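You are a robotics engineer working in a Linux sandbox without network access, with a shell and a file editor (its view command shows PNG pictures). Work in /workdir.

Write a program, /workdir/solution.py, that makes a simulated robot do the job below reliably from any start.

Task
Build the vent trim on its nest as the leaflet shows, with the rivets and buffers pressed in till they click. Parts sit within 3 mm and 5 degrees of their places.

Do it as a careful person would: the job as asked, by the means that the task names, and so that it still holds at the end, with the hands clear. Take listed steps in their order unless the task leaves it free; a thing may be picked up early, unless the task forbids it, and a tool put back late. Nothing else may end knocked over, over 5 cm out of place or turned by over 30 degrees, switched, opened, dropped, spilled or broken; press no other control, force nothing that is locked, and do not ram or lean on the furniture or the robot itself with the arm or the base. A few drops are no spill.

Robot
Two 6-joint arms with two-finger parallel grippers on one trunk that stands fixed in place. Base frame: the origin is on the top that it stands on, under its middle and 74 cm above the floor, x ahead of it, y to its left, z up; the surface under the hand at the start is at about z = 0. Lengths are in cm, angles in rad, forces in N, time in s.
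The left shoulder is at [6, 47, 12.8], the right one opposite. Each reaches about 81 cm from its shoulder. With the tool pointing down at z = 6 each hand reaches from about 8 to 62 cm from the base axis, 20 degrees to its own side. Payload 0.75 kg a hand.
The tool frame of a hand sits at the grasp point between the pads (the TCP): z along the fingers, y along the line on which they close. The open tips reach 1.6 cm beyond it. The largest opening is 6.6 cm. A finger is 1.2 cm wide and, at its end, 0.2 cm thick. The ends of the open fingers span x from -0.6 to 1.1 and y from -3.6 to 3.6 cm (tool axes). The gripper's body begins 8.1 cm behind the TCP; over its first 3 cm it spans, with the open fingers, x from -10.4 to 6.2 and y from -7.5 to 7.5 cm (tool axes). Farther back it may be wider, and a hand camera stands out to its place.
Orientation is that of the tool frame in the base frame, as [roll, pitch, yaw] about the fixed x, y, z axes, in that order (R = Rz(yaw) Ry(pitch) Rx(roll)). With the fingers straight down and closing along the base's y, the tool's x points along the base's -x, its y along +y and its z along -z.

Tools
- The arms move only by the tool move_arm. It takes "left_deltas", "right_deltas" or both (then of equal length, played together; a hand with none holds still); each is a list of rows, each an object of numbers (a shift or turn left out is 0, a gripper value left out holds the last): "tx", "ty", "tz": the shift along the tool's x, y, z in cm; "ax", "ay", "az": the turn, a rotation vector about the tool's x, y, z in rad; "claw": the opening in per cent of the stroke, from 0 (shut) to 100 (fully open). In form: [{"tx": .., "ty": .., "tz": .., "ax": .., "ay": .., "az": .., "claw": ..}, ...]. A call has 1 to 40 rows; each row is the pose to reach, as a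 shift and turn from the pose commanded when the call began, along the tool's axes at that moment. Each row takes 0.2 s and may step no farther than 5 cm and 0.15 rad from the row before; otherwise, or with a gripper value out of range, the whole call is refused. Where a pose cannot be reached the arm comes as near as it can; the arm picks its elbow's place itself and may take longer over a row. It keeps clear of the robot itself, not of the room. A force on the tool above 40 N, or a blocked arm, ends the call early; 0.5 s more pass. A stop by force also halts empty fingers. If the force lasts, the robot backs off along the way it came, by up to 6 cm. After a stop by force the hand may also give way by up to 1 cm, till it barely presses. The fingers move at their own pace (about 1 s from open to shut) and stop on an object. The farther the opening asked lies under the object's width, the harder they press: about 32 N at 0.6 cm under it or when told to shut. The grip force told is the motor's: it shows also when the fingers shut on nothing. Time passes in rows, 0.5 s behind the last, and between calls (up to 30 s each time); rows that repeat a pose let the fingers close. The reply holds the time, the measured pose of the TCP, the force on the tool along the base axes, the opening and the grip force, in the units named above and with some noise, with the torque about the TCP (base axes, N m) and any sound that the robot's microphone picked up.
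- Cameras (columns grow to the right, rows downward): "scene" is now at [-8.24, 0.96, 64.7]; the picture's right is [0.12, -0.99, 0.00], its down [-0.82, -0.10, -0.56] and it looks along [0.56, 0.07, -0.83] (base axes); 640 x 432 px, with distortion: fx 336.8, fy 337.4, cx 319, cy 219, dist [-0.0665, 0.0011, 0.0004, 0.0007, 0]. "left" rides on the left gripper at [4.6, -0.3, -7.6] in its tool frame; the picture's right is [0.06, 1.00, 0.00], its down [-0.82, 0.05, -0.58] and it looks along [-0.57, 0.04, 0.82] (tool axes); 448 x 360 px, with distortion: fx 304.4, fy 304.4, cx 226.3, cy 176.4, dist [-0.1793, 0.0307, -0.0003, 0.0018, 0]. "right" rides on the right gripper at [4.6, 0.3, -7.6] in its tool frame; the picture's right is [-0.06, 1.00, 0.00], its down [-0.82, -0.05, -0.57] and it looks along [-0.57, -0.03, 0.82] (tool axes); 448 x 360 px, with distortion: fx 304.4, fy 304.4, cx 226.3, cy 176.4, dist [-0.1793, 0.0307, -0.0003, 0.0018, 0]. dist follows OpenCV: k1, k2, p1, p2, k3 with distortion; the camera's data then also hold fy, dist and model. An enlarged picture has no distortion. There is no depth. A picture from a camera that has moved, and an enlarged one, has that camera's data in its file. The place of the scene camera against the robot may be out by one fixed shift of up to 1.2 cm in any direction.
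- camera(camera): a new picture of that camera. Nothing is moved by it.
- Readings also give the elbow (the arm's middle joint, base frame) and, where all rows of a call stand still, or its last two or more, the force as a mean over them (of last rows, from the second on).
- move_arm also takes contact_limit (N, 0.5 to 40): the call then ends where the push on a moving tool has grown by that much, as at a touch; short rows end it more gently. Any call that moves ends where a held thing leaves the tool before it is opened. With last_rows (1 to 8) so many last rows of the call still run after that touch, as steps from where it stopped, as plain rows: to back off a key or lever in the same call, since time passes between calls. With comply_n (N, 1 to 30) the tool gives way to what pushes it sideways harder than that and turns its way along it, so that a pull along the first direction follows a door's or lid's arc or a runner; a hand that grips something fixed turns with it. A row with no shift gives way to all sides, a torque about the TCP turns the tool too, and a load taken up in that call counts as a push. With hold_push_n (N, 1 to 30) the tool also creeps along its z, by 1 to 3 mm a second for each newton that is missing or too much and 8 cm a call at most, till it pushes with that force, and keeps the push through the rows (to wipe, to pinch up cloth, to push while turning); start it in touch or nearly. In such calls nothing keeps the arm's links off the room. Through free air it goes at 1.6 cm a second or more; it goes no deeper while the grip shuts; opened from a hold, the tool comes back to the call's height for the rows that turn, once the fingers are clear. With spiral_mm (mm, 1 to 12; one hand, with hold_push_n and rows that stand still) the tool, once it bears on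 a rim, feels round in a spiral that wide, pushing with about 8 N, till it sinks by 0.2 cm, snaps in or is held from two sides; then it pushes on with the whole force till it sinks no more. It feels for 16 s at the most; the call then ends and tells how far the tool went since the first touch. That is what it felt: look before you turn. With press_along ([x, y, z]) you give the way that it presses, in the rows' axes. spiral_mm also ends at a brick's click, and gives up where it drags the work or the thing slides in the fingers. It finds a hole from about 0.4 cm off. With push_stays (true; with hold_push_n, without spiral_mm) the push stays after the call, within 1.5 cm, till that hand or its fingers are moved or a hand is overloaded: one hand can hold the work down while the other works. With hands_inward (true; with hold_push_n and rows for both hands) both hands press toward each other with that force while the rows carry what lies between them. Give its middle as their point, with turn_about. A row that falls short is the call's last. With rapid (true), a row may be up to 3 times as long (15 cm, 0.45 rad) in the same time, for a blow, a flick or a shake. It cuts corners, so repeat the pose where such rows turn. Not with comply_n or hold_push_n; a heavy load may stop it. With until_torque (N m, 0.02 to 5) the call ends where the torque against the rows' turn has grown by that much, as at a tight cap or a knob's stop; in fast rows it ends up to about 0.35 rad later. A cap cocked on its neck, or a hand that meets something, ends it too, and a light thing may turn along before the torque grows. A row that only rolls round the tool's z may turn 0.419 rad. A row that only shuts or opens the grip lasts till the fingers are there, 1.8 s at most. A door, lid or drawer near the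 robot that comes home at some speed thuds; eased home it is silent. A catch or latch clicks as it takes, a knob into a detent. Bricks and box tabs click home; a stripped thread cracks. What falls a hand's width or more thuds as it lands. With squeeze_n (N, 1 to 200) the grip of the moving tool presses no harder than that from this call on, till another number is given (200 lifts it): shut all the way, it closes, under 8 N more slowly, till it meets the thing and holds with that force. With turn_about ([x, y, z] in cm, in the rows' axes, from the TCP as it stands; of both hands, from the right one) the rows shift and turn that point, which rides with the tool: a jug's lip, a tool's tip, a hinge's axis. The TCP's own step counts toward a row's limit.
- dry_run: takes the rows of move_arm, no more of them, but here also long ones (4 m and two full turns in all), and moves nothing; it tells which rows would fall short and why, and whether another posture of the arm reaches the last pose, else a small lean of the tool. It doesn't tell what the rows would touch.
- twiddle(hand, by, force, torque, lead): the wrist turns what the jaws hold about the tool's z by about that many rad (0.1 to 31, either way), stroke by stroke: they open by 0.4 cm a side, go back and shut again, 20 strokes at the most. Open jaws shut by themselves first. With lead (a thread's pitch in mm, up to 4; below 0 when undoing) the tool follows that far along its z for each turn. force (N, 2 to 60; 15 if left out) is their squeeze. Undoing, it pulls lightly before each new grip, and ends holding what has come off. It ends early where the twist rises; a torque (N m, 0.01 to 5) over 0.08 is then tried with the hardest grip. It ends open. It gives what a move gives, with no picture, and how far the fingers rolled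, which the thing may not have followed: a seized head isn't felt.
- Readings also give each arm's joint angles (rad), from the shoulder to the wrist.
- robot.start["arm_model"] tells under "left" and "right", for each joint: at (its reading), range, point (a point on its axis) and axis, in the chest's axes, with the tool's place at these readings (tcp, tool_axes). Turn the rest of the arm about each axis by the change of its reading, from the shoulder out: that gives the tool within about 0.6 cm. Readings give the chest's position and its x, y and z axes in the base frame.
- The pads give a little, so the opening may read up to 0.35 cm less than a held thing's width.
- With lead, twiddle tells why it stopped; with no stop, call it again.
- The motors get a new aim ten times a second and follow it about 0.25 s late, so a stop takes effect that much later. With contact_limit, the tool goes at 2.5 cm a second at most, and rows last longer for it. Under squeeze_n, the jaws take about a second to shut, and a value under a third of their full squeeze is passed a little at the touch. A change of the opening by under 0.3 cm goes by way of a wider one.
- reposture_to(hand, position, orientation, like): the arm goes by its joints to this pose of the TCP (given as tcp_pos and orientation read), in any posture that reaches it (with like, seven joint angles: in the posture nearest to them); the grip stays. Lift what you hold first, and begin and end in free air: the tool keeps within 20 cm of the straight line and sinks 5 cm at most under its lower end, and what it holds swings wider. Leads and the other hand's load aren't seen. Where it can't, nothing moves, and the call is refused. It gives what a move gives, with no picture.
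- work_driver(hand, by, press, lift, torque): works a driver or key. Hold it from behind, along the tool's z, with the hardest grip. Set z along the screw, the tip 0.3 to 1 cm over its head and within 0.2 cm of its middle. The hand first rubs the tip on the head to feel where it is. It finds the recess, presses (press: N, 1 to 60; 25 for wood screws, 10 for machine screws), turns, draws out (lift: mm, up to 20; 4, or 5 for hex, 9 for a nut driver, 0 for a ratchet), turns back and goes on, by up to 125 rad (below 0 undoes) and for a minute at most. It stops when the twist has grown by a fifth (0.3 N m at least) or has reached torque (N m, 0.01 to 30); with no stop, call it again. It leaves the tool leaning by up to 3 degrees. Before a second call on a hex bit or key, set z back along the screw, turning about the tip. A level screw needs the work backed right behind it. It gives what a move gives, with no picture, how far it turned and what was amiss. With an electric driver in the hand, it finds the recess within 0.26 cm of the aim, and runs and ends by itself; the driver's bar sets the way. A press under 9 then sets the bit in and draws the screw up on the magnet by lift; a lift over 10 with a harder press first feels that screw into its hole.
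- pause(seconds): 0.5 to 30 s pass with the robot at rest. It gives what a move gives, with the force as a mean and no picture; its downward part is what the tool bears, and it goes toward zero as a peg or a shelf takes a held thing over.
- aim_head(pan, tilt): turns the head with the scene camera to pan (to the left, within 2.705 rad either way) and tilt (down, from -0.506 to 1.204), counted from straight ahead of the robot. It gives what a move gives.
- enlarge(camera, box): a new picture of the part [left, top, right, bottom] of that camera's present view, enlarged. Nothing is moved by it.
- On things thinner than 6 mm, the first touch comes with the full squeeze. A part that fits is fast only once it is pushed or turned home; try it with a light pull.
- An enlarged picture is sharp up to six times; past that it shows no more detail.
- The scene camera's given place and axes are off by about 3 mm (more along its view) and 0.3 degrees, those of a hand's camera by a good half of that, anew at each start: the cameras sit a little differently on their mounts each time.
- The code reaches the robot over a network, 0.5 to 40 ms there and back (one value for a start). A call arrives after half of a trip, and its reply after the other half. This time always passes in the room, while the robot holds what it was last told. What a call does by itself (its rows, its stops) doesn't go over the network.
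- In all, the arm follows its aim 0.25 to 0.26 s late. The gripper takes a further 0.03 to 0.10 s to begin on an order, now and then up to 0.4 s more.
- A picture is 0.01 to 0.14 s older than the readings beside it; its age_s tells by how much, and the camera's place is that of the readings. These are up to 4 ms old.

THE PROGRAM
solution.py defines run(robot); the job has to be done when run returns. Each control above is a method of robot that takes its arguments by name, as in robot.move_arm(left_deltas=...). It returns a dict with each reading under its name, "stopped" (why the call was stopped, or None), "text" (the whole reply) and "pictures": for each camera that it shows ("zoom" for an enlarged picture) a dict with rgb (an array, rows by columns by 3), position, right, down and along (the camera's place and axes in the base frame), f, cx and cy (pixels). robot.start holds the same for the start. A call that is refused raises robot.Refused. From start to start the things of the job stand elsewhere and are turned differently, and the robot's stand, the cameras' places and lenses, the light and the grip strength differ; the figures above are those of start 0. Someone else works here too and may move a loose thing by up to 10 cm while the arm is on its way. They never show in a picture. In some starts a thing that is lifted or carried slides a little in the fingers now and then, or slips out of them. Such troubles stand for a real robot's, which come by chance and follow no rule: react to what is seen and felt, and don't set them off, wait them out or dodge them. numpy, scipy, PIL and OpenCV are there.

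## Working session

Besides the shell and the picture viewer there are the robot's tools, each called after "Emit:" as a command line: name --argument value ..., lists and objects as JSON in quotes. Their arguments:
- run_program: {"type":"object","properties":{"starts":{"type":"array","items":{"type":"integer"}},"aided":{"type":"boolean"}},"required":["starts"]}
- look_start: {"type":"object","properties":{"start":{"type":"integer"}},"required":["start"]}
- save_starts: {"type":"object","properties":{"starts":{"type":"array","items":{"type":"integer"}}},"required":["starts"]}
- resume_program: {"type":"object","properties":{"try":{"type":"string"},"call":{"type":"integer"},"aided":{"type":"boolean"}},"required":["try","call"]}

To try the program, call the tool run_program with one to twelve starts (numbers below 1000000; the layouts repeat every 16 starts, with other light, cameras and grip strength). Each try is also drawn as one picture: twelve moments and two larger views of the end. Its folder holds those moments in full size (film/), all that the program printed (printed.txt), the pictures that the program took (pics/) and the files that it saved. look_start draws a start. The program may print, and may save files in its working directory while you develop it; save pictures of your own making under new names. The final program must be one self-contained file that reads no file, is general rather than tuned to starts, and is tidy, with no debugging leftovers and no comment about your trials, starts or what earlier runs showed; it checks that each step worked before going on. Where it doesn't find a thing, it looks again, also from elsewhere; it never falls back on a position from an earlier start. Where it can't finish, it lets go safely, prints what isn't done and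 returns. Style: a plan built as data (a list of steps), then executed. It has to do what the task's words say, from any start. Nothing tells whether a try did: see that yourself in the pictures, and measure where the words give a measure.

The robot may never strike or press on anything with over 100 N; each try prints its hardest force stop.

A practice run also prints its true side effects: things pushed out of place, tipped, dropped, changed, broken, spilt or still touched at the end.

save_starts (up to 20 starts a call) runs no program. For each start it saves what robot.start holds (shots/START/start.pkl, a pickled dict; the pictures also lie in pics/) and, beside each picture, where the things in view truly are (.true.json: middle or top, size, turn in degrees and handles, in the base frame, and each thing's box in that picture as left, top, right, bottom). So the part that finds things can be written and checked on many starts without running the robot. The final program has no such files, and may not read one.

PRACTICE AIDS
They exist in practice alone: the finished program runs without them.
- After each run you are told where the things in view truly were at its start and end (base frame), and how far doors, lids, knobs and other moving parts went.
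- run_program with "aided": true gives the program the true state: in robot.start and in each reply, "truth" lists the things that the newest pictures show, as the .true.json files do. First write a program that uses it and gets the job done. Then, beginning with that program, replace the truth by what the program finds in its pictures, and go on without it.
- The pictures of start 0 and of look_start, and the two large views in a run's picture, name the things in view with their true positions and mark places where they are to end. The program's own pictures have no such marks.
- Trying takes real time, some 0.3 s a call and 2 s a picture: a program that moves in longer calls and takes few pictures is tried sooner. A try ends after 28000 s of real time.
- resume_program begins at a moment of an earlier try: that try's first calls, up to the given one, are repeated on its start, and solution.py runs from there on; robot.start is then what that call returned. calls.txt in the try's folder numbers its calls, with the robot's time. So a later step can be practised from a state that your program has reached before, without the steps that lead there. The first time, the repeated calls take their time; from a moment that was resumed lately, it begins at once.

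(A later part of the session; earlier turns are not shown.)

```bash
cd /workdir/dev; cat src/i_survey.py; cat debug.py inject.py ed.py show.py
```

```text
# ------------------------------------------------------------------ finding things

FOUND = 0.57                                        # the support asked of a thing that is seen anew
MOST_WIDE_SEARCHES = 60
LEAST_PATCH = 1.2                                   # the length of stray edges that is worth a look

Patch = namedtuple("Patch", "points weight")


def trusted(cell, bodies):
    return [body for body in bodies if cell.doubt(body.centre()) < 2]


def missing(cell, kinds):
    return [kind for kind in kinds if len(trusted(cell, cell.known(kind))) < kind.count]


def coloured(view, kind, pose):
    """Whether a part shows its tint, as far as can be seen. Studs are also about as bright as the bench."""
    points = view.visible(apply(pose, kind.swatch))
    if len(points) < 5 or not kind.round and unit(between(pose, view.pose())[:3, 3])[Z] < 0.4:
        return True
    pixels = view.pixels(points)
    around = pixels.mean(0) + np.ptp(pixels, axis=0).max() * unit(pixels - pixels.mean(0))
    own, backdrop = sample(view.picture.smooth, np.array([pixels, around]))
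    red, green, blue = np.median(own, 0)
    tint = "plain" if blue > 0.5 * red else "yellow" if green > 0.5 * red else "red"
    return tint == kind.tint and (not kind.round or np.percentile(own[:, 0], 80) > 0.7 * np.median(backdrop[:, 0]))


def plausible(cell, views, kind, pose):
    """Whether a thing can lie so: inside no other, and either at rest on the bench or touching another."""
    points = apply(pose, kind.shape.cloud)
    near = [(body.shape, apply(np.linalg.inv(body.pose()), points)) for body in cell.bodies]
    near = [(shape, local) for shape, local in near if ((local > shape.low - 1) & (local < shape.high + 1)).all(1).any()]
    if points[:, Z].min() < -0.6 or any(shape.inside(local).mean() > 0.15 for shape, local in near):
        return False
    at_rest = any(length(pose[Z, 2:] - rest[Z, 2:]) < 0.3 for rest in kind.rests + (len(views) > 1) * kind.unusual)
    return ((at_rest or any(cKDTree(shape.cloud).count_neighbors(cKDTree(local), 0.5) for shape, local in near))
            and (not kind.tint or any(coloured(view, kind, pose) for view in views)))


def adopt(cell, views, guesses, least=FOUND):
    """Takes the best of some guesses (kind, pose) as a new body, if the views bear it out."""
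    body, before, options = cell.spare, cell.remember(), []
    for kind, pose in guesses:
        for leeway, handicap in ((RESTING, 0.0), (ASKEW, 0.06)):
            body.set(kind, pose)
            support, seen, _ = cell.judge(views, body, leeway)
            if support - handicap > least and seen > 2 * length(kind.shape.corners).max():
                if kind is LEAFLET or plausible(cell, views, kind, body.pose()):
                    options.append(((support - handicap - 0.4) * np.sqrt(seen), kind, pose, leeway))
            cell.recall(before)
            if not 0.4 < support < WELL_SEEN or kind is LEAFLET:
                break
    if not options:
        return None
    _, kind, pose, leeway = max(options, key=lambda option: option[0])
    body.set(kind, pose)
    cell.judge(views, body, leeway)
    cell.bodies.append(body)
    cell.spare = Body(cell.belief)
    return body


def find_large(cell, kind, level=0.0):
    """Searches the whole bench for a large thing, and looks closely at the likeliest places."""
    view = cell.look("scene")
    for _, pose in sweep(view.picture, view.pose(), kind, np.eye(4), np.array([34.0, 0, level]), (38, 66), 6):
        close = cell.look("scene", apply(pose, kind.shape.corners), 2.5)
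        if adopt(cell, [close], guesses_in(close, [kind], pose[:3, 3], 2.5)):
            return


def find_leaflet(cell):
    """The leaflet stands somewhere behind the nest and faces it."""
    view, nest = cell.look("scene"), cell.known(NEST)[0].pose()
    poses = []
    for x, y, yaw in product((-5, 0, 5), (14, 18, 22), (-0.1, 0.1)):
        cell.spare.set(LEAFLET, nest @ shift(x, y) @ turn(Z, yaw))
        cell.spare.loosen([2.0, 1.5, 0.01, 0.01, 0.01, 2.5])
        poses.append(cell.spare.pose() @ from_twist(cell.fit(view, cell.spare)[0].twist))
    adopt(cell, [view], [(LEAFLET, pose) for pose in poses], SEEN)


def stray_edges(view, level):
    """Rows of (x, y, z, length) for the edges on a level that no known thing explains."""
    strength, camera = length(view.picture.edge_map), view.pose()
    rows, columns = np.nonzero((strength > 0.3) & view.bare(level))
    points = view.picture.on_level(camera, np.c_[columns, rows], level + 0.6)
    distance = length(points - camera[:3, 3])
    return np.c_[points, strength[rows, columns] * distance / view.picture.focal[0]][distance < 2.3 * camera[Z, 3]]


def clusters(marks):
    """Groups weighted points that lie close together, the strongest group first."""
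    if not len(marks):
        return []
    cells = tuple(((marks[:, :2] - marks[:, :2].min(0)) / 0.25).astype(int).T)
    grid = np.zeros(np.max(cells, 1) + 1, bool)
    grid[cells] = True
    labels = ndimage.label(ndimage.binary_dilation(grid), np.ones((3, 3)))[0][cells]
    groups = [marks[labels == label] for label in np.flatnonzero(np.bincount(labels, marks[:, 3]) > LEAST_PATCH)]
    return sorted((Patch(group[:, :3], group[:, 3].sum()) for group in groups), key=lambda patch: -patch.weight)


def guesses_in(view, kinds, centre, reach, mask=True, fallen=False):
    """The likeliest kinds and poses of a part within reach of a centre."""
    guesses = []
    for kind in kinds:
        found = [option for rest in kind.usual + fallen * kind.unusual
                 for option in sweep(view.picture, view.pose(), kind, rest, centre, reach, 2, mask)]
        best = sorted(found, key=lambda option: -option[0])[:4 + 2 * fallen]
        guesses += [(kind, pose) for score, pose in best if score > max(0.25 - 0.1 * fallen, 0.7 * best[0][0])]
    return guesses


def landed(cell, view, kind, pose):
    """Slides a guess along the line of sight until it lies on the bench or on a known thing."""
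    points, ray = apply(pose, kind.shape.cloud), view.pose()[:3, 3] - pose[:3, 3]
    steps = np.outer(np.arange(4, -0.1, -0.2) - points[:, Z].min(), ray / ray[Z])
    sunk = sum(body.shape.inside(apply(np.linalg.inv(body.pose()), points[::3] + steps[:, None] - 0.2 * UP)).any(1)
               for body in cell.bodies if not body.kind.round)
    return kind, shift(*steps[np.r_[sunk[:-1] > 0, True].argmax()]) @ pose


def triangulated(cell, views, kind, pose):
    """Gives a guess from the first view the height and tilt at which it suits the others too."""
    body, before = cell.spare, cell.remember()
    for leeway in (FALLEN, ASKEW):
        body.set(kind, pose)
        body.loosen(leeway)
        for view in views:
            cell.fit(view, body)[1]()
        pose = body.pose()
        cell.recall(before)
    return kind, pose


def identify(cell, camera, kinds, patch, level, fallen):
    """Looks closely at a patch and adopts the parts that lie in it."""
    view = cell.look(camera, patch.points, 2.0)
    pixels = view.pixels(patch.points).clip(0, view.picture.size - 1).astype(int)
    for _ in range(6):
        bare = view.bare(level)
        left = patch.points[bare[pixels[:, 1], pixels[:, 0]], :2]
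        if len(left) * patch.weight < LEAST_PATCH * len(patch.points) / 2:
            return
        centre, extent = np.r_[(left.min(0) + left.max(0)) / 2, level], np.ptp(left, axis=0)
        fitting = [kind for kind in kinds if length(kind.shape.high - kind.shape.low) < 2 * length(extent) + 1]
        guesses = guesses_in(view, fitting, centre, extent / 2 + 0.8, bare, fallen and kinds is RODS)
        if not adopt(cell, [view], guesses, SEEN if kinds is STUDS else FOUND):
            return


def make_out(cell, views, kind, pose, centre, reach):
    """Adopts a part that some views show at a pose or, lying any way, within reach of a centre."""
    def candidates(view, fallen):
        found = guesses_in(view, [kind], centre, reach, view.unexplained(), fallen)
        moved = [landed(cell, view, *guess) for guess in found]
        return found + [new for new, old in zip(moved, found) if abs(new[1][Z, 3] - old[1][Z, 3]) > 0.5]

    guesses = [(kind, pose)] + [guess for view in views for guess in candidates(view, False)]
    if not adopt(cell, views, guesses, 0.7):
        for order in (views, views[::-1])[:len(views)]:
            guesses += [triangulated(cell, order, *guess) for guess in [(kind, pose), *candidates(order[0], True)]]
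        adopt(cell, views, guesses)


def inspect(cell, kind, pose, reach, level):
    """Looks from two sides for a part near a pose, and tells anew how it lies."""
    radius, centre = length(kind.shape.corners).max(), np.r_[pose[:2, 3], level]
    arm = face(cell, centre + 0.8 * UP, 12 + 1.3 * (reach + radius))
    for body in cell.loose(kind):
        if length(between(pose, body.pose())[:3, 3]) < 1:
            cell.bodies.remove(body)
    ring = np.c_[disc(*centre[:2], reach + radius - 1), np.full(32, level + 0.8)]
    views = [cell.look(camera, ring) for camera in (arm.side, "scene") if len(cell.outlook(camera).visible(ring))]
    make_out(cell, views, kind, pose, centre, reach)


def scan(cell, camera, kinds, level=0.0, fallen=False):
    """Searches all that a camera sees for missing parts. Studs and fallen parts then get a second view."""
    tiles, old = 3 if camera == "scene" else 2, list(cell.bodies)
    views = [cell.enlarge(camera, (np.array(tile) + 0.5) / tiles * cell.lenses[camera].size, 1.04 / tiles)
             for tile in product(range(tiles), repeat=2)]
    for patch in clusters(np.concatenate([stray_edges(view, level) for view in views]))[:30]:
        if missing(cell, kinds):
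            identify(cell, camera, kinds, patch, level, fallen)
    for body in sorted(cell.bodies, key=lambda body: heading(body.centre() - SHOULDER["right"])):
        if (fallen or body.kind.round) and body in cell.bodies and body not in old:
            with suppress(Trouble):
                inspect(cell, body.kind, body.pose(), 2.0, level)
            if all(length(other.centre() - body.centre()) > 3 for other in cell.known(body.kind)):
                cell.failures += [body.centre()] * 2


def overview(cell, kind):
    """Searches with the scene camera, once the arms are out of its way and what is gone is forgotten."""
    for arm in cell.arms.values():
        park(arm)
    for body in [body for kind in (HOLDER, *FRAMES, *RODS, *STUDS) for body in cell.loose(kind)]:
        if (cell.track(body, ["scene"], RESTING) or 1) < 0.4:
            cell.bodies.remove(body)
    for level in (0.0, NEST_TOP):
        if missing(cell, [kind]):
            for large in missing(cell, (HOLDER, *FRAMES)):
                find_large(cell, large, level)
            for kinds in (RODS, STUDS):
                if missing(cell, kinds):
                    scan(cell, "scene", kinds, level, fallen=True)


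def comb(cell, kind, point):
    """Searches around a point with a hand's camera."""
    if kind in FRAMES:
        return inspect(cell, kind, shift(*point), 9.0, 0.0)
    scan(cell, face(cell, point, 28).side, STUDS if kind.round else RODS, fallen=True)


def searches(cell, kind, leads):
    """Ever wider searches for a kind of part, beginning at some poses where one may be."""
    nest = cell.known(NEST)[0].pose()
    for reach, pose in product((4.0, 9.0), leads):
        yield partial(inspect, cell, kind, pose, reach, NEST_TOP * (length(between(nest, pose)[:2, 3]) < 17))
    yield partial(overview, cell, kind)
    origin = (leads + [nest])[0][:3, 3]
    bench = sorted(np.array(list(product(range(10, 71, 15), range(-60, 61, 20), [0.5]))),
                   key=lambda point: length(point - origin))
    work = sorted(nest @ shift(*mirrored((10, 4), (10, -4), (3.5, 4), (3.5, -4)).T, 2.5),
                  key=lambda pose: length(pose[:3, 3] - origin))
    combs = [partial(comb, cell, kind, point) for point in bench]
    for search in combs[:2] + [partial(inspect, cell, kind, pose, 4.5, NEST_TOP) for pose in work] + combs[2:]:
        if not cell.loose(kind) and cell.wide_searches < MOST_WIDE_SEARCHES:
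            cell.wide_searches += 1
            yield search


def seek(cell, kind):
    """The loose parts of a kind, which are searched for if one was just lost or none can be trusted."""
    wanted, leads = 1, [body.pose() for body in cell.loose(kind)]
    if kind in cell.last_seen:
        wanted, leads = len(trusted(cell, cell.loose(kind))) + 1, [cell.last_seen.pop(kind)]
    for search in searches(cell, kind, leads):
        if len(trusted(cell, cell.loose(kind))) >= wanted:
            break
        with suppress(Trouble):
            search()
    if not cell.loose(kind):
        raise Trouble(f"no {kind.name} is to be found")
    return cell.loose(kind)


def calibrate_fingers(cell, view):
    """The open fingers show how the camera sits on the hand."""
    pose, slope = cell.belief.relate(view, view.arm)
    spread = cell.belief.spread(slope) + 9 * JITTER
    fit = fit_shape(view.picture, finger_shape(STROKE, sections=2), pose, spread, None)
    if fit.support > SEEN:
        cell.belief.update(slope, spread, fit)


def study(cell, view, marks):
    """Fits the marks to a hand's picture, the clearest first; returns how well each was borne out."""
    cell.belief.fade(view.arm.flex, 0.0, FLEX)
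    calibrate_fingers(cell, view)
    near = [body for body in marks if length(between(view.pose(), body.pose())[:3, 3]) < 45]
    sights = {body: len(cell.in_sight(view.camera, body)) / (3 if body.kind is NEST else 1) for body in near}
    return [cell.observe(view, body).support for body in sorted(near, key=sights.get, reverse=True) if sights[body] > 60]


def calibrate(cell, arm):
    """Looks at the large things from widely different postures, which shows the arm's errors."""
    marks = [body for body in cell.bodies if body.kind is not LEAFLET and not body.kind.round]
    spots = [apply(body.pose(), [x, 0, 0])[0] for body in marks if body.kind in FIXTURES + FRAMES
             for x in ((-11, 11) if body.kind is NEST else (0,))]
    tips = np.concatenate([viewpoints(arm, spot, 23) for spot in spots])
    joints, visited = arm.joints_at(tips) * [1.5, 1, 1, 1, 1, 0.4], [arm.joints * [1.5, 1, 1, 1, 1, 0.4]]
    chosen = []
    for _ in range(7):
        chosen.append(cdist(joints, visited).min(1).argmax())
        visited.append(joints[chosen[-1]])
    pictures = []
    for tip in sorted(tips[chosen], key=lambda tip: arm.joints_at(tip)[5]):
        with suppress(Trouble):
            travel(arm, tip, STROKE)
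            pictures.append(cell.look(arm.side).picture)
    joints, before, outcomes = arm.joints, cell.remember(), []
    for first in range(len(pictures)):              # a false match in the first picture would spoil the rest
        cell.recall(before)
        supports = [support for picture in pictures[first:] + pictures[:first]
                    for support in study(cell, cell.view(arm.side, picture), marks)]
        outcomes.append((np.mean(supports), cell.remember()))
        best = sorted(support for support, _ in outcomes)[-2:]
        if len(best) == 2 and best[0] > max(0.68, best[1] - 0.02):
            break
    cell.recall(max(outcomes, key=lambda outcome: outcome[0], default=(0, before))[1])
    cell.belief.fade(arm.flex, 0.0, FLEX)
    arm.joints = joints


def survey(cell):
    find_large(cell, NEST)
    if missing(cell, [NEST]):
        raise Trouble("the nest is not to be seen")
    cell.fitted += cell.known(NEST)
    for arm in cell.arms.values():
        park(arm)
    cell.track(cell.known(NEST)[0], ["scene"])
    find_leaflet(cell)
    for kind in (HOLDER, *FRAMES):
        find_large(cell, kind)
    scan(cell, "scene", RODS)
    for arm in cell.arms.values():
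        calibrate(cell, arm)
        park(arm)
    scan(cell, "scene", STUDS)
# ---- development logging (not part of the final program)
import pickle as _pk, time as _t, os as _os, traceback as _tb
np.set_printoptions(precision=2, suppress=True, linewidth=220)
cv2.setNumThreads(1)
try:
    import ctypes as _ct
        for _n in ('scipy_openblas_set_num_threads64_','scipy_openblas_set_num_threads','openblas_set_num_threads'):
            try: getattr(_ct.CDLL(_l),_n)(1)
            except Exception: pass
except Exception: pass
_out=open('out.txt','w',buffering=1); _T0=_t.time(); _os.makedirs('ov',exist_ok=True)
_S=dict(call=0,clock=0,truth={},moves=[],fits=[],n=0,wait=0)
_CAP=3600
def LOG(*a): print('[%d %.0f/%.0f]'%(_S['call'],_S['clock'],_t.time()-_T0),*a,file=_out)
class _Robot:
    def __init__(s,r): s._r=r; s.start=r.start; s.Refused=r.Refused
    def __getattr__(s,n):
        f=getattr(s._r,n)
        def g(**k):
            if _t.time()-_T0>_CAP or _S['call']>1800: raise SystemError('cap')
            drop=n=='move_arm' and _S.pop('drop',None)
            if drop:
                rows=k[drop[0].side+'_deltas']; i=int(drop[1]*len(rows)); rows[i]['claw']=100*(drop[0].width+1.5)/6.6; del rows[i+3:]; LOG('INJECT',drop[0].held.kind.name,'%.2f'%drop[1])
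            _S['call']+=1; t=_t.time(); r=f(**k); r=dict(r,stopped='injected drop') if drop else r; _S['wait']+=_t.time()-t; _S['clock']=r.get('clock',_S['clock'])
            if 'truth' in r: _S['truth']=r['truth']
            for p in r.get('pictures',{}).values(): p['call']=_S['call']
            if 'left_tcp_pos' in r:
                _S['last']=r
                extra=[l for l in r['text'].split('\n') if l and not l.startswith(('clock','left_','right_','chest','head pan','left joints allow','right joints allow','truth'))]
                if extra: LOG('   TEXT',' | '.join(extra)[:400])
            return r
        return g
def _wrap(owner,name):
    def deco(f):
        old=owner[name] if isinstance(owner,dict) else getattr(owner,name)
        new=lambda *a,**k: f(old,*a,**k)
        if isinstance(owner,dict): owner[name]=new
        else: setattr(owner,name,new)
    return deco
@_wrap(Picture,'__init__')
def _(old,s,d): old(s,d); s.call=d.get('call',0); s.data={k:v for k,v in d.items() if k!='rgb'}
def _desc(T): return '%s tilt %.1f yaw %.1f'%(T[:3,3],np.degrees(tilt_of(T)),np.degrees(heading(T[:3,2] if tilt_of(T)>.3 else T[:3,0])))
def _truth(body):
    c=apply(body.pose(),(body.shape.low+body.shape.high)/2)[0]
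    ts=[t for t in _S['truth'] if t['name'].endswith(body.kind.name)]
    if not ts: return ''
    t=min(ts,key=lambda t:length(c-t['centre'])); return '| err %s tilt %s'%(c-t['centre'],t['tilt'])
@_wrap(Cell,'fit')
def _(old,s,view,body):
    if body is s.spare: return old(s,view,body)
    fit,accept=old(s,view,body); cam=view.pose(); T=between(cam,body.pose()); kind=body.kind
    def save(tag):
        hid=lambda p:view.hidden(apply(cam,p),body); im=(255*(view.picture.rgb/255)**.6).astype('u1')
        for P,col in ((T,(255,0,255)),(T@from_twist(fit.twist),(0,255,0))):
            c=Contour(view.picture,kind.shape,P,hid); u=np.rint(c.pixels).astype(int); im[u[:,1],u[:,0]]=col
        cv2.putText(im,'%d %s %s %.2f %s'%(view.picture.call,view.camera,kind.name,fit.support,tag),(3,im.shape[0]-6),0,.5,(255,255,0),1)
        cv2.imwrite('ov/%04d_%s_%s%s.jpg'%(view.picture.call,view.camera,kind.name.split()[-1],tag),im[...,::-1],[1,92])
    _S['lastfit']=save
    def acc():
        save(''); before=body.pose(); accept()
        _S['fits'].append(dict(call=view.picture.call,cam=view.camera,data=view.picture.data,kind=kind.name,T=T,fit=tuple(fit),W=body.pose(),C=view.pose(),arms={h:(a.pose(),a.width) for h,a in s.arms.items()},others=[(b.kind.name,b.pose()) for b in s.bodies if b is not body]))
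        LOG('   see %s %s%d sup %.2f seen %.0f chi %.1f'%(view.camera[0],kind.name,body.index[0]//6-8,fit.support,fit.seen,fit.surprise),'d',before[:3,:3]@fit.twist[:3],_desc(body.pose()),_truth(body))
    return fit,acc
@_wrap(Cell,'observe')
def _(old,s,view,body,*a,**k):
    fit=old(s,view,body,*a,**k)
    if fit.support<=SEEN and fit.seen and body is not s.spare: _S['lastfit']('_MISS'); LOG('   MISS',view.camera,body.kind.name,'sup %.2f seen %.0f'%(fit.support,fit.seen),_truth(body))
    return fit
@_wrap(Cell,'examine')
def _(old,s,views,body,*a):
    r=old(s,views,body,*a); LOG('  examined %s %.2f'%(body.kind.name,r),_desc(body.pose()),_truth(body)); return r
@_wrap(Arm,'synchronise')
def _(old,s):
    t,c,g=s.tip(),_S['clock'],s.sag; old(s); LOG('   sync',s.side[0],'moved',s.tip()[:3,3]-t[:3,3],'%.1fs'%(_S['clock']-c),'sag',(g*1e3).round())
@_wrap(Arm,'follow')
def _(old,s,tips,*a,**k):
    q0=s.joints
    try: old(s,tips,*a,**k)
    finally:
        _S['moves'].append(dict(call=_S['call'],side=s.side,q0=q0,q=s.joints,want=s.joints_at(tips[-1]),cmd=s.command,friction=s.friction,sag=s.sag,a=a,k=k,held=s.held and s.held.kind.name))
        LOG('  move',s.side[0],len(tips),'to',tips[-1][:3,3],'lean %.0f'%np.degrees(lean_of(tips[-1])),'miss',s.tip()[:3,3]-tips[-1][:3,3],'%.1f mrad'%(1e3*length(to_twist(between(s.tip(),tips[-1]))[3:])),'F',np.array(_S['last'][s.side+'_contact_force']),'w',s.width)
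@_wrap(Arm,'grip')
def _(old,s,*a,**k): old(s,*a,**k); LOG('  grip',s.side[0],a,'w',s.width,'F',_S['last'][s.side+'_grip_force'])
@_wrap(Trouble,'__init__')
def _(old,s,*a): old(s,*a); LOG('TROUBLE',*a)
@_wrap(globals(),'identify')
def _(old,cell,camera,kinds,patch,*a):
    n=len(cell.bodies); old(cell,camera,kinds,patch,*a)
    LOG('  patch',patch.points.mean(0)[:2],'w %.1f'%patch.weight,[b.kind.name for b in cell.bodies[n:]])
for _n in ('pick','put_down','seat_part','press','recover','lay_aside','release','calibrate','park','inspect','overview','comb','scan'):
    @_wrap(globals(),_n)
    def _(old,*a,_n=_n,**k):
        if _n!='park': LOG('==',_n)
        return old(*a,**k)
@_wrap(Cell,'judge')
def _(old,*a): _S['verdict']=old(*a); return _S['verdict']
@_wrap(globals(),'adopt')
def _(old,cell,views,*a):
    b=old(cell,views,*a)
    if b:
        LOG('  ADOPT',b.kind.name,[v.camera[0] for v in views],'%.2f'%_S['verdict'].support,_desc(b.pose()),_truth(b))
        for v in views:
            im=(255*(v.picture.rgb/255)**.6).astype('u1'); u=np.rint(Contour(v.picture,b.shape,between(v.pose(),b.pose())).pixels).astype(int); im[u[:,1],u[:,0]]=(0,255,0)
            cv2.imwrite('ov/%04d_%s_%s_new.jpg'%(v.picture.call,v.camera,b.kind.name.split()[-1]),im[...,::-1],[1,92])
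    return b
@_wrap(globals(),'make_out')
def _(old,cell,views,*a):
    _os.makedirs('mo',exist_ok=True); cell.dump=([(v.camera,dict(v.picture.data,rgb=v.picture.rgb.astype('u1'))) for v in views],a,_S['truth']); save_cell(cell,'mo/%d.pkl'%_S['call']); del cell.dump
    n=len(cell.bodies); old(cell,views,*a); LOG('  MAKE_OUT',a[0].name,a[2],a[3],'found' if len(cell.bodies)>n else 'NOTHING')
@_wrap(globals(),'misfit')
def _(old,b,s):
    r=old(b,s)
    if r[0]<2: LOG('  misfit %s %.2f %.2f'%(b.kind.name,*r))
    return r
@_wrap(globals(),'plan_move')
def _(old,*a):
    m=old(*a); g=m.body.pose()@m.grasp
    LOG('== plan %s cost %.1f %s w %.1f lean %.0f at'%(m.body.kind.name,m.cost,m.arm.side,m.width,np.degrees(lean_of(g))),_desc(m.body.pose()),'' if m.spot is None else 'VIA '+_desc(m.spot)); return m
@_wrap(globals(),'advance')
def _(old,cell,step):
    LOG('=====',step.what); _os.makedirs('snap',exist_ok=True); save_cell(cell,'snap/%d.pkl'%_S['call']); return old(cell,step)
@_wrap(globals(),'run')
def _(old,robot):
    try: old(_Robot(robot))
    except BaseException: LOG(_tb.format_exc()); print("CRASH",_tb.format_exc()[-400:])
    finally: LOG('END wait %.0f'%_S['wait']); _pk.dump({k:_S[k] for k in ('moves','fits')},open('dbg.pkl','wb'))

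_START=int(_os.getcwd().split('start')[-1]); _RNG=np.random.default_rng(_START); _CAP=3300
_DROPS={96:{LONG_VANE:2,RIM:2,BAR:2},97:{LONG_VANE:3,SHORT_VANE:3}}.get(_START,{})
@_wrap(globals(),'carry')
def _(old,cell,arm,poses):
    k=arm.held.kind
    if _DROPS.get(k,0) and _S.get('row',0)<2 and _RNG.random()<(.6 if k is RIVET else .9):
        _DROPS[k]-=1; _S['row']=_S.get('row',0)+1; _S['drop']=(arm,_RNG.uniform(.55,.97) if _RNG.random()<.65 else _RNG.uniform(.1,.55))
    try: return old(cell,arm,poses)
    finally: _S.pop('drop',None)
@_wrap(globals(),'carry_out')
def _(old,cell,step):
    _S['row']=0; ok=old(cell,step)
    if not ok: LOG('STEP FAILED',step.what)
    return ok
print=lambda *a,_p=print,**k: _p(*a,**k) if k or 'CRASH' in a else None
def rep(f,*pairs):
    p='/workdir/dev/'+(f if '.py' in f else __import__('glob').glob('/workdir/dev/src/%s_*.py'%f)[0][13:]); s=open(p).read()
    for a,b in zip(pairs[::2],pairs[1::2]):
        if isinstance(a,tuple):
            i=s.index(a[0]); j=s.index(a[1],i+1) if a[1] else len(s); s=s[:i]+b+s[j:]
        else:
            assert s.count(a)==1,(s.count(a),a); s=s.replace(a,b)
    open(p,'w').write(s)
# show.py run cols scale calls...   (raw pictures; prefix o for overlays)
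from lib import *
run,cols,sc=sys.argv[1],int(sys.argv[2]),float(sys.argv[3]); ims=[];L=[]
for c in sys.argv[4:]:
    if c[0]=='o':
        for f in sorted(glob.glob('/workdir/runs/%s/ov/%04d_*'%(run,int(c[1:])))): ims.append(f); L.append(c)
    else: ims.append(gam(rawpic(run,int(c)))); L.append(c)
mont(ims,cols,'/tmp/a.png',L,sc)
```

```bash
cd /workdir/runs/023_start96; awk -F'[][ ]+' '$2>=255 && $2<=300' out.txt | grep -v sync | cut -c1-190 | head -90
```

```text
[256 475/773]   move r 45 to [35.47  2.99  5.67] lean 10 miss [ 0.09 -0.    0.57] 6.0 mrad F [-2.8 -6.3 -1.5] w 1.31
[257 475/774]    see r carrier3 sup 0.88 seen 62 chi 4.8 d [-0.02 -0.06 -0.02] [36.66  1.01  1.25] tilt 0.1 yaw -90.1 | err [-0.54  0.01  0.05] tilt 0
[258 475/774]    see r carrier3 sup 0.87 seen 63 chi 0.6 d [-0.   -0.01 -0.  ] [36.66  1.01  1.25] tilt 0.1 yaw -90.1 | err [-0.54  0.01  0.05] tilt 0
[259 475/775]    see l carrier3 sup 0.81 seen 97 chi 4.8 d [ 0.16  0.05 -0.05] [36.67  1.01  1.25] tilt 0.1 yaw -90.1 | err [-0.53  0.01  0.05] tilt 0
[259 475/775]    see r long vane6 sup 0.69 seen 47 chi 0.1 d [ 0.   -0.01  0.02] [35.53  3.06  5.82] tilt 0.4 yaw 89.9 | err [-0.57  0.06  0.06] tilt 1
[259 475/776]    see l long vane6 sup 0.78 seen 35 chi 1.0 d [ 0.02  0.   -0.04] [35.54  3.06  5.78] tilt 0.1 yaw 89.8 | err [-0.56  0.06  0.02] tilt 1
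[259 475/776]    see r long vane6 sup 0.68 seen 48 chi 0.2 d [0.01 0.   0.11] [35.54  3.07  5.91] tilt 1.4 yaw 89.9 | err [-0.58  0.07  0.15] tilt 1
[259 475/776]    see l long vane6 sup 0.79 seen 35 chi 2.0 d [ 0.01  0.   -0.12] [35.54  3.07  5.78] tilt 0.1 yaw 89.9 | err [-0.56  0.07  0.02] tilt 1
[259 475/776]    see r long vane6 sup 0.68 seen 48 chi 0.1 d [0.03 0.01 0.17] [35.55  3.07  5.97] tilt 2.0 yaw 90.0 | err [-0.57  0.07  0.21] tilt 1
[259 475/776]    see l long vane6 sup 0.79 seen 35 chi 2.7 d [-0.01 -0.   -0.19] [35.54  3.07  5.78] tilt 0.1 yaw 89.9 | err [-0.56  0.07  0.02] tilt 1
[259 475/776]   examined long vane 0.73 [35.54  3.06  5.78] tilt 0.1 yaw 89.8 | err [-0.56  0.06  0.02] tilt 1
[260 479/779]   move r 6 to [35.8  3.2  3.8] lean 14 miss [ 0.1   0.04 -0.14] 5.3 mrad F [ 1.5  3.7 -0.5] w 1.31
[261 479/780]    see r carrier3 sup 0.81 seen 57 chi 1.0 d [-0.   -0.02 -0.01] [36.67  1.01  1.25] tilt 0.1 yaw -90.1 | err [-0.53  0.01  0.05] tilt 0
[262 479/781]    see r carrier3 sup 0.81 seen 57 chi 0.3 d [-0.   -0.01 -0.  ] [36.67  1.01  1.25] tilt 0.1 yaw -90.1 | err [-0.53  0.01  0.05] tilt 0
[263 479/781]    see l carrier3 sup 0.78 seen 130 chi 1.2 d [ 0.01 -0.02 -0.01] [36.67  1.    1.25] tilt 0.1 yaw -90.1 | err [-0.53  0.    0.05] tilt 0
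[263 479/782]    see r long vane6 sup 0.62 seen 47 chi 0.2 d [-0.01  0.   -0.  ] [35.87  3.37  3.21] tilt 15.2 yaw 90.9 | err [-0.58 -0.01  0.03] tilt 14
[263 479/782]    see l long vane6 sup 0.68 seen 35 chi 1.0 d [ 0.01 -0.01  0.02] [35.88  3.37  3.23] tilt 15.1 yaw 90.9 | err [-0.58 -0.02  0.04] tilt 14
[263 479/782]    see r long vane6 sup 0.63 seen 46 chi 0.4 d [-0.02  0.01 -0.09] [35.85  3.38  3.13] tilt 14.7 yaw 90.5 | err [-0.59 -0.   -0.06] tilt 14
[263 479/782]    see l long vane6 sup 0.69 seen 35 chi 1.9 d [ 0.03 -0.03  0.07] [35.88  3.35  3.2 ] tilt 14.4 yaw 90.4 | err [-0.58 -0.02  0.02] tilt 14
[263 479/783]    see r long vane6 sup 0.65 seen 47 chi 0.7 d [-0.03 -0.03 -0.1 ] [35.84  3.35  3.11] tilt 14.0 yaw 89.9 | err [-0.6  -0.03 -0.07] tilt 14
[263 479/783]    see l long vane6 sup 0.72 seen 35 chi 2.2 d [ 0.04 -0.04  0.07] [35.88  3.31  3.18] tilt 13.3 yaw 89.8 | err [-0.57 -0.05  0.  ] tilt 14
[263 479/783]   examined long vane 0.65 [35.88  3.37  3.23] tilt 15.1 yaw 90.9 | err [-0.58 -0.02  0.04] tilt 14
[263 479/783]   misfit long vane 0.14 0.16
[265 490/798]   move r 39 to [35.45  2.97  2.17] lean 10 miss [0.32 0.09 0.73] 16.0 mrad F [1.3 3.2 6. ] w 1.31
[266 490/799]    see r carrier3 sup 0.82 seen 40 chi 2.0 d [-0.03 -0.    0.01] [36.66  1.    1.25] tilt 0.1 yaw -90.1 | err [-0.53  0.    0.05] tilt 0
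[267 490/800]    see r carrier3 sup 0.84 seen 40 chi 0.6 d [-0.01 -0.    0.  ] [36.66  1.    1.25] tilt 0.1 yaw -90.1 | err [-0.54  0.    0.05] tilt 0
[268 490/801]    see l carrier3 sup 0.77 seen 125 chi 1.4 d [-0.01 -0.01 -0.01] [36.66  1.    1.25] tilt 0.1 yaw -90.1 | err [-0.54  0.    0.05] tilt 0
[268 490/801]    see r long vane6 sup 0.62 seen 47 chi 0.1 d [-0.  0.  0.] [35.75  3.1   2.43] tilt 1.3 yaw 89.8 | err [-0.46 -0.01  0.06] tilt 1
[268 490/801]    see l long vane6 sup 0.67 seen 34 chi 1.6 d [-0.02 -0.01 -0.03] [35.73  3.09  2.4 ] tilt 0.4 yaw 89.9 | err [-0.47 -0.02  0.04] tilt 1
[268 490/801]    see r long vane6 sup 0.62 seen 47 chi 0.1 d [-0.01  0.01  0.05] [35.74  3.1   2.47] tilt 1.4 yaw 89.8 | err [-0.47 -0.01  0.11] tilt 1
[268 490/801]    see l long vane6 sup 0.67 seen 34 chi 1.4 d [-0.03 -0.02 -0.06] [35.72  3.08  2.41] tilt 0.2 yaw 89.8 | err [-0.48 -0.02  0.05] tilt 1
[268 490/801]    see r long vane6 sup 0.64 seen 46 chi 2.6 d [-0.23  0.06 -0.41] [35.53  3.15  2.02] tilt 19.4 yaw -6.6 | err [-0.43  0.02 -0.38] tilt 1
[268 490/802]    MISS left long vane sup 0.14 seen 28 | err [-0.43  0.02 -0.38] tilt 1
[268 490/802]   examined long vane 0.64 [35.73  3.09  2.4 ] tilt 0.4 yaw 89.9 | err [-0.47 -0.02  0.04] tilt 1
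[268 490/802]   misfit long vane 0.38 0.72
[269 493/805]   move r 5 to [35.82  3.05  3.87] lean 11 miss [ 0.09  0.15 -0.1 ] 8.1 mrad F [ 4.   6.7 -0.9] w 1.31
[270 495/807]   move r 6 to [35.12  3.19  3.81] lean 7 miss [ 0.06  0.06 -0.07] 4.6 mrad F [1.5 3.4 0.4] w 1.31
[271 495/808]    see r carrier3 sup 0.83 seen 37 chi 4.5 d [-0.04  0.01  0.01] [36.66  1.    1.25] tilt 0.1 yaw -90.1 | err [-0.54  0.    0.05] tilt 0
[272 495/808]    see r carrier3 sup 0.85 seen 37 chi 1.6 d [-0.02  0.    0.  ] [36.66  1.01  1.25] tilt 0.1 yaw -90.1 | err [-0.54  0.    0.05] tilt 0
[273 495/809]    see l carrier3 sup 0.78 seen 131 chi 0.3 d [-0. -0. -0.] [36.66  1.    1.25] tilt 0.1 yaw -90.1 | err [-0.54  0.    0.05] tilt 0
[273 495/809]    see r long vane6 sup 0.66 seen 47 chi 0.4 d [-0.    0.01  0.01] [35.1  3.4  3.3] tilt 15.3 yaw 89.0 | err [-0.55  0.01  0.01] tilt 14
[273 495/809]    see l long vane6 sup 0.68 seen 35 chi 1.2 d [ 0.02 -0.01  0.01] [35.11  3.39  3.31] tilt 15.1 yaw 89.0 | err [-0.54  0.    0.02] tilt 14
[273 495/810]    see r long vane6 sup 0.67 seen 47 chi 0.3 d [0.01 0.01 0.01] [35.11  3.4   3.3 ] tilt 15.7 yaw 89.1 | err [-0.54  0.    0.02] tilt 14
[273 495/810]    see l long vane6 sup 0.70 seen 35 chi 1.0 d [ 0.02 -0.01  0.01] [35.12  3.39  3.31] tilt 15.2 yaw 89.1 | err [-0.53  0.    0.03] tilt 14
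[273 495/810]    see r long vane6 sup 0.67 seen 47 chi 0.2 d [0.02 0.01 0.03] [35.12  3.4   3.33] tilt 16.2 yaw 89.1 | err [-0.53  0.    0.04] tilt 14
[273 495/810]    see l long vane6 sup 0.70 seen 35 chi 1.1 d [ 0.01 -0.01 -0.01] [35.13  3.4   3.32] tilt 15.4 yaw 89.1 | err [-0.53  0.    0.03] tilt 14
[273 495/810]   examined long vane 0.67 [35.11  3.39  3.31] tilt 15.1 yaw 89.0 | err [-0.54  0.    0.02] tilt 14
[273 495/810]   misfit long vane 0.14 0.11
[275 506/821]   move r 39 to [35.45  2.97  2.18] lean 11 miss [0.23 0.11 0.68] 11.1 mrad F [1.2 2.9 4.8] w 1.31
[276 506/821]    see r carrier3 sup 0.80 seen 39 chi 2.3 d [0.02 0.02 0.01] [36.66  1.01  1.25] tilt 0.1 yaw -90.1 | err [-0.54  0.01  0.05] tilt 0
[277 506/822]    see r carrier3 sup 0.83 seen 38 chi 0.8 d [0.01 0.01 0.01] [36.66  1.01  1.25] tilt 0.1 yaw -90.0 | err [-0.54  0.01  0.05] tilt 0
[278 506/823]    see l carrier3 sup 0.75 seen 127 chi 3.5 d [ 0.02  0.01 -0.01] [36.66  1.01  1.25] tilt 0.1 yaw -90.0 | err [-0.54  0.01  0.05] tilt 0
[278 506/823]    see r long vane6 sup 0.61 seen 47 chi 0.0 d [ 0.01 -0.    0.  ] [35.64  3.12  2.41] tilt 0.9 yaw 90.0 | err [-0.47  0.01  0.05] tilt 1
[278 506/824]    see l long vane6 sup 0.69 seen 34 chi 1.4 d [-0.02 -0.02 -0.01] [35.62  3.11  2.4 ] tilt 0.3 yaw 90.0 | err [-0.48  0.01  0.04] tilt 1
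[278 506/824]    see r long vane6 sup 0.62 seen 48 chi 0.1 d [0.01 0.   0.03] [35.63  3.12  2.44] tilt 1.3 yaw 89.9 | err [-0.48  0.02  0.08] tilt 1
[278 506/824]    see l long vane6 sup 0.69 seen 34 chi 1.3 d [-0.02 -0.02 -0.04] [35.62  3.11  2.41] tilt 0.2 yaw 89.9 | err [-0.48  0.01  0.05] tilt 1
[278 506/824]    see r long vane6 sup 0.64 seen 47 chi 0.1 d [0.01 0.01 0.06] [35.64  3.14  2.47] tilt 1.8 yaw 89.8 | err [-0.48  0.02  0.11] tilt 1
[278 506/825]    see l long vane6 sup 0.69 seen 34 chi 1.9 d [-0.02 -0.02 -0.06] [35.62  3.12  2.41] tilt 0.2 yaw 89.8 | err [-0.48  0.01  0.05] tilt 1
[278 506/825]   examined long vane 0.65 [35.62  3.11  2.4 ] tilt 0.3 yaw 90.0 | err [-0.48  0.01  0.04] tilt 1
[278 506/825]   misfit long vane 0.28 0.71
[279 509/828]   move r 4 to [35.71  3.08  3.86] lean 12 miss [0.1  0.07 0.2 ] 2.7 mrad F [-0.2 -1.6 -1. ] w 1.31
[280 512/830]   move r 6 to [35.8   3.2   3.82] lean 15 miss [ 0.07  0.04 -0.01] 6.3 mrad F [ 1.9  3.6 -0.8] w 1.31
[281 512/831]    see r carrier3 sup 0.83 seen 58 chi 0.2 d [ 0.01 -0.    0.  ] [36.66  1.01  1.25] tilt 0.1 yaw -90.0 | err [-0.54  0.01  0.05] tilt 0
[282 512/831]    see r carrier3 sup 0.83 seen 59 chi 0.1 d [0.01 0.   0.  ] [36.66  1.01  1.25] tilt 0.1 yaw -90.0 | err [-0.54  0.01  0.05] tilt 0
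[283 512/832]    see s carrier3 sup 0.87 seen 64 chi 1.0 d [0.01 0.   0.  ] [36.67  1.01  1.25] tilt 0.1 yaw -90.0 | err [-0.53  0.01  0.05] tilt 0
[284 512/833]    see l carrier3 sup 0.77 seen 127 chi 3.2 d [ 0.02  0.01 -0.  ] [36.67  1.01  1.25] tilt 0.1 yaw -90.0 | err [-0.53  0.01  0.05] tilt 0
[284 512/833]    see r long vane6 sup 0.64 seen 47 chi 0.2 d [-0. -0. -0.] [35.84  3.35  3.36] tilt 15.1 yaw 91.2 | err [-0.51 -0.04  0.07] tilt 15
[284 512/833]    see s long vane6 sup 0.53 seen 3 chi 0.0 d [-0.  0.  0.] [35.84  3.35  3.36] tilt 15.1 yaw 91.2 | err [-0.51 -0.03  0.07] tilt 15
[284 512/833]    see l long vane6 sup 0.74 seen 35 chi 1.7 d [ 0.02 -0.01 -0.  ] [35.86  3.35  3.36] tilt 14.8 yaw 91.2 | err [-0.5  -0.04  0.07] tilt 15
[284 512/834]    see r long vane6 sup 0.69 seen 47 chi 1.2 d [-0.01  0.   -0.09] [35.83  3.36  3.27] tilt 15.0 yaw 90.5 | err [-0.51 -0.03 -0.01] tilt 15
[284 512/834]    see s long vane6 sup 0.53 seen 3 chi 0.1 d [ 0.   -0.   -0.01] [35.83  3.36  3.26] tilt 14.9 yaw 90.5 | err [-0.51 -0.03 -0.02] tilt 15
[284 512/834]    see l long vane6 sup 0.76 seen 35 chi 2.6 d [ 0.04 -0.03  0.08] [35.87  3.33  3.35] tilt 14.6 yaw 90.5 | err [-0.49 -0.05  0.07] tilt 15
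[284 512/834]    see r long vane6 sup 0.70 seen 47 chi 0.3 d [-0.02 -0.   -0.11] [35.83  3.35  3.25] tilt 14.7 yaw 90.4 | err [-0.51 -0.03 -0.03] tilt 15
[284 512/834]    see s long vane6 sup 0.53 seen 3 chi 0.0 d [-0.    0.   -0.01] [35.83  3.35  3.24] tilt 14.6 yaw 90.5 | err [-0.51 -0.03 -0.04] tilt 15
[284 512/834]    see l long vane6 sup 0.77 seen 35 chi 3.0 d [ 0.05 -0.04  0.1 ] [35.87  3.32  3.34] tilt 14.1 yaw 90.4 | err [-0.48 -0.05  0.06] tilt 15
[284 512/834]   examined long vane 0.67 [35.86  3.35  3.36] tilt 14.8 yaw 91.2 | err [-0.5  -0.04  0.07] tilt 15
[284 512/834]   misfit long vane 0.12 0.07
[286 522/848]   move r 39 to [35.45  2.99  2.19] lean 11 miss [0.24 0.06 0.66] 10.9 mrad F [-2.1 -4.3  2.3] w 1.31
[287 522/849]    see r carrier3 sup 0.82 seen 40 chi 0.6 d [-0.02  0.01 -0.  ] [36.66  1.01  1.25] tilt 0.1 yaw -90.0 | err [-0.53  0.01  0.05] tilt 0
[288 522/850]    see r carrier3 sup 0.84 seen 39 chi 0.2 d [-0.01  0.   -0.  ] [36.66  1.01  1.25] tilt 0.1 yaw -90.0 | err [-0.53  0.01  0.05] tilt 0
[289 522/851]    see l carrier3 sup 0.83 seen 126 chi 0.7 d [-0.    0.   -0.01] [36.66  1.01  1.25] tilt 0.1 yaw -90.0 | err [-0.53  0.01  0.05] tilt 0
[289 522/851]    see r long vane6 sup 0.58 seen 47 chi 0.3 d [-0.01  0.02  0.  ] [35.67  3.07  2.37] tilt 1.1 yaw 89.8 | err [-0.53 -0.04  0.01] tilt 1
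[289 522/851]    see l long vane6 sup 0.69 seen 34 chi 0.7 d [-0.01 -0.02  0.02] [35.67  3.06  2.38] tilt 0.6 yaw 89.8 | err [-0.54 -0.05  0.02] tilt 1
[289 522/851]    see r long vane6 sup 0.62 seen 47 chi 0.2 d [-0.06  0.02 -0.02] [35.63  3.07  2.35] tilt 1.0 yaw 89.8 | err [-0.57 -0.04 -0.01] tilt 1
[289 522/851]    see l long vane6 sup 0.67 seen 34 chi 0.7 d [ 0.02 -0.01  0.04] [35.65  3.06  2.39] tilt 0.6 yaw 89.8 | err [-0.56 -0.04  0.03] tilt 1
[289 522/852]    see r long vane6 sup 0.62 seen 47 chi 0.1 d [-0.06  0.02 -0.06] [35.63  3.07  2.3 ] tilt 1.0 yaw 89.8 | err [-0.57 -0.04 -0.06] tilt 1
[289 522/852]    see l long vane6 sup 0.68 seen 34 chi 1.0 d [ 0.03 -0.02  0.09] [35.65  3.06  2.39] tilt 0.5 yaw 89.8 | err [-0.55 -0.05  0.03] tilt 1
[289 522/852]   examined long vane 0.63 [35.67  3.06  2.38] tilt 0.6 yaw 89.8 | err [-0.54 -0.05  0.02] tilt 1
[289 522/852]   misfit long vane 0.31 0.72
[290 526/855]   move r 5 to [35.76  3.04  3.83] lean 12 miss [0.07 0.09 0.13] 3.4 mrad F [ 2.3  6.9 -0.5] w 1.31
```

```bash
cd /workdir/dev; export OMP_NUM_THREADS=1 OPENBLAS_NUM_THREADS=1; python3 show.py 023_start96 3 1.3 262 263 267 268 277 278; cd /workdir/runs/023_start96; grep -E "move . 39|misfit long|== plan|INJECT|TROUBLE" out.txt | awk -F'[][ ]+' '$2>=100 && $2<=420' | cut -c1-170
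```

```text
[126 215/419] == plan carrier cost 0.7 left w 2.3 lean -5 at [25.74 41.98 -0.  ] tilt 0.0 yaw 85.5 
[161 266/488] == plan long vane cost 0.7 right w 1.4 lean 10 at [ 15.02 -24.31  -0.  ] tilt 0.0 yaw 122.6 
[175 289/507] INJECT long vane 0.35
[177 292/509] TROUBLE injected drop
[182 297/525] == plan long vane cost 0.7 right w 1.4 lean 10 at [ 21.97 -15.27   0.  ] tilt 0.0 yaw 172.2 
[194 317/540] INJECT long vane 0.84
[196 322/543] TROUBLE injected drop
[201 327/623] == plan long vane cost 1.0 left w 1.4 lean 10 at [35.1   2.79  2.34] tilt 28.5 yaw 82.7 
[221 388/675] TROUBLE the long vane is not to be seen in the fingers
[231 401/694] == plan long vane cost 0.5 left w 1.4 lean 5 at [20.08  3.85  0.  ] tilt 0.0 yaw -59.8 
[234 410/700] TROUBLE the long vane is not where it should be
[241 424/737] == plan long vane cost 0.7 right w 1.4 lean 10 at [ 56.74 -32.1   -0.  ] tilt 0.0 yaw 144.2 
[263 479/783]   misfit long vane 0.14 0.16
[265 490/798]   move r 39 to [35.45  2.97  2.17] lean 10 miss [0.32 0.09 0.73] 16.0 mrad F [1.3 3.2 6. ] w 1.31
[268 490/802]   misfit long vane 0.38 0.72
[273 495/810]   misfit long vane 0.14 0.11
[275 506/821]   move r 39 to [35.45  2.97  2.18] lean 11 miss [0.23 0.11 0.68] 11.1 mrad F [1.2 2.9 4.8] w 1.31
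[278 506/825]   misfit long vane 0.28 0.71
[284 512/834]   misfit long vane 0.12 0.07
[286 522/848]   move r 39 to [35.45  2.99  2.19] lean 11 miss [0.24 0.06 0.66] 10.9 mrad F [-2.1 -4.3  2.3] w 1.31
[289 522/852]   misfit long vane 0.31 0.72
[294 528/859]   misfit long vane 0.16 0.12
[296 538/873]   move r 39 to [35.47  2.99  2.17] lean 11 miss [ 0.21 -0.    0.69] 12.9 mrad F [-2.5 -3.6  1.6] w 1.31
[299 538/877]   misfit long vane 0.24 0.72
[305 544/887]   misfit long vane 0.08 0.06
[307 555/900]   move r 39 to [35.46  2.99  2.17] lean 11 miss [0.21 0.12 0.72] 13.9 mrad F [1.6 1.6 5.7] w 1.31
[310 555/903]   misfit long vane 0.30 0.72
[311 558/905] TROUBLE the long vane does not go into its seat
[322 572/918] == plan long vane cost 0.7 left w 1.4 lean -10 at [24.11 -8.    0.07] tilt 0.6 yaw -0.0 
[348 604/948]   misfit long vane 0.10 0.22
[350 615/958]   move l 39 to [35.34  3.01  2.08] lean -10 miss [0.26 0.12 0.74] 10.4 mrad F [-0.4  0.6  3.3] w 1.31
[354 615/963]   misfit long vane 0.30 0.74
[360 621/972]   misfit long vane 0.14 0.07
[362 632/983]   move l 39 to [35.35  2.99  2.09] lean -10 miss [ 0.24 -0.03  0.54] 9.9 mrad F [0.9 0.7 2.3] w 1.31
[366 632/987]   misfit long vane 0.20 0.71
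[372 638/996]   misfit long vane 0.09 0.17
[374 649/1005]   move l 39 to [35.33  3.    2.07] lean -9 miss [0.01 0.02 0.1 ] 4.4 mrad F [ 0.9 -0.8 -0.3] w 1.31
[378 649/1009]   misfit long vane 0.07 0.13
[384 655/1016]   misfit long vane 0.05 0.03
[384 655/1022] == plan long vane cost 11.7 left w 1.5 lean 0 at [19.49  4.52  0.78] tilt 89.3 yaw -60.1 VIA [16.19  8.33  0.4 ] tilt 37.0 yaw -120.0
[406 696/1052] == plan long vane cost 0.6 left w 1.4 lean 5 at [16.3   8.71  0.01] tilt 0.0 yaw -120.2 
```

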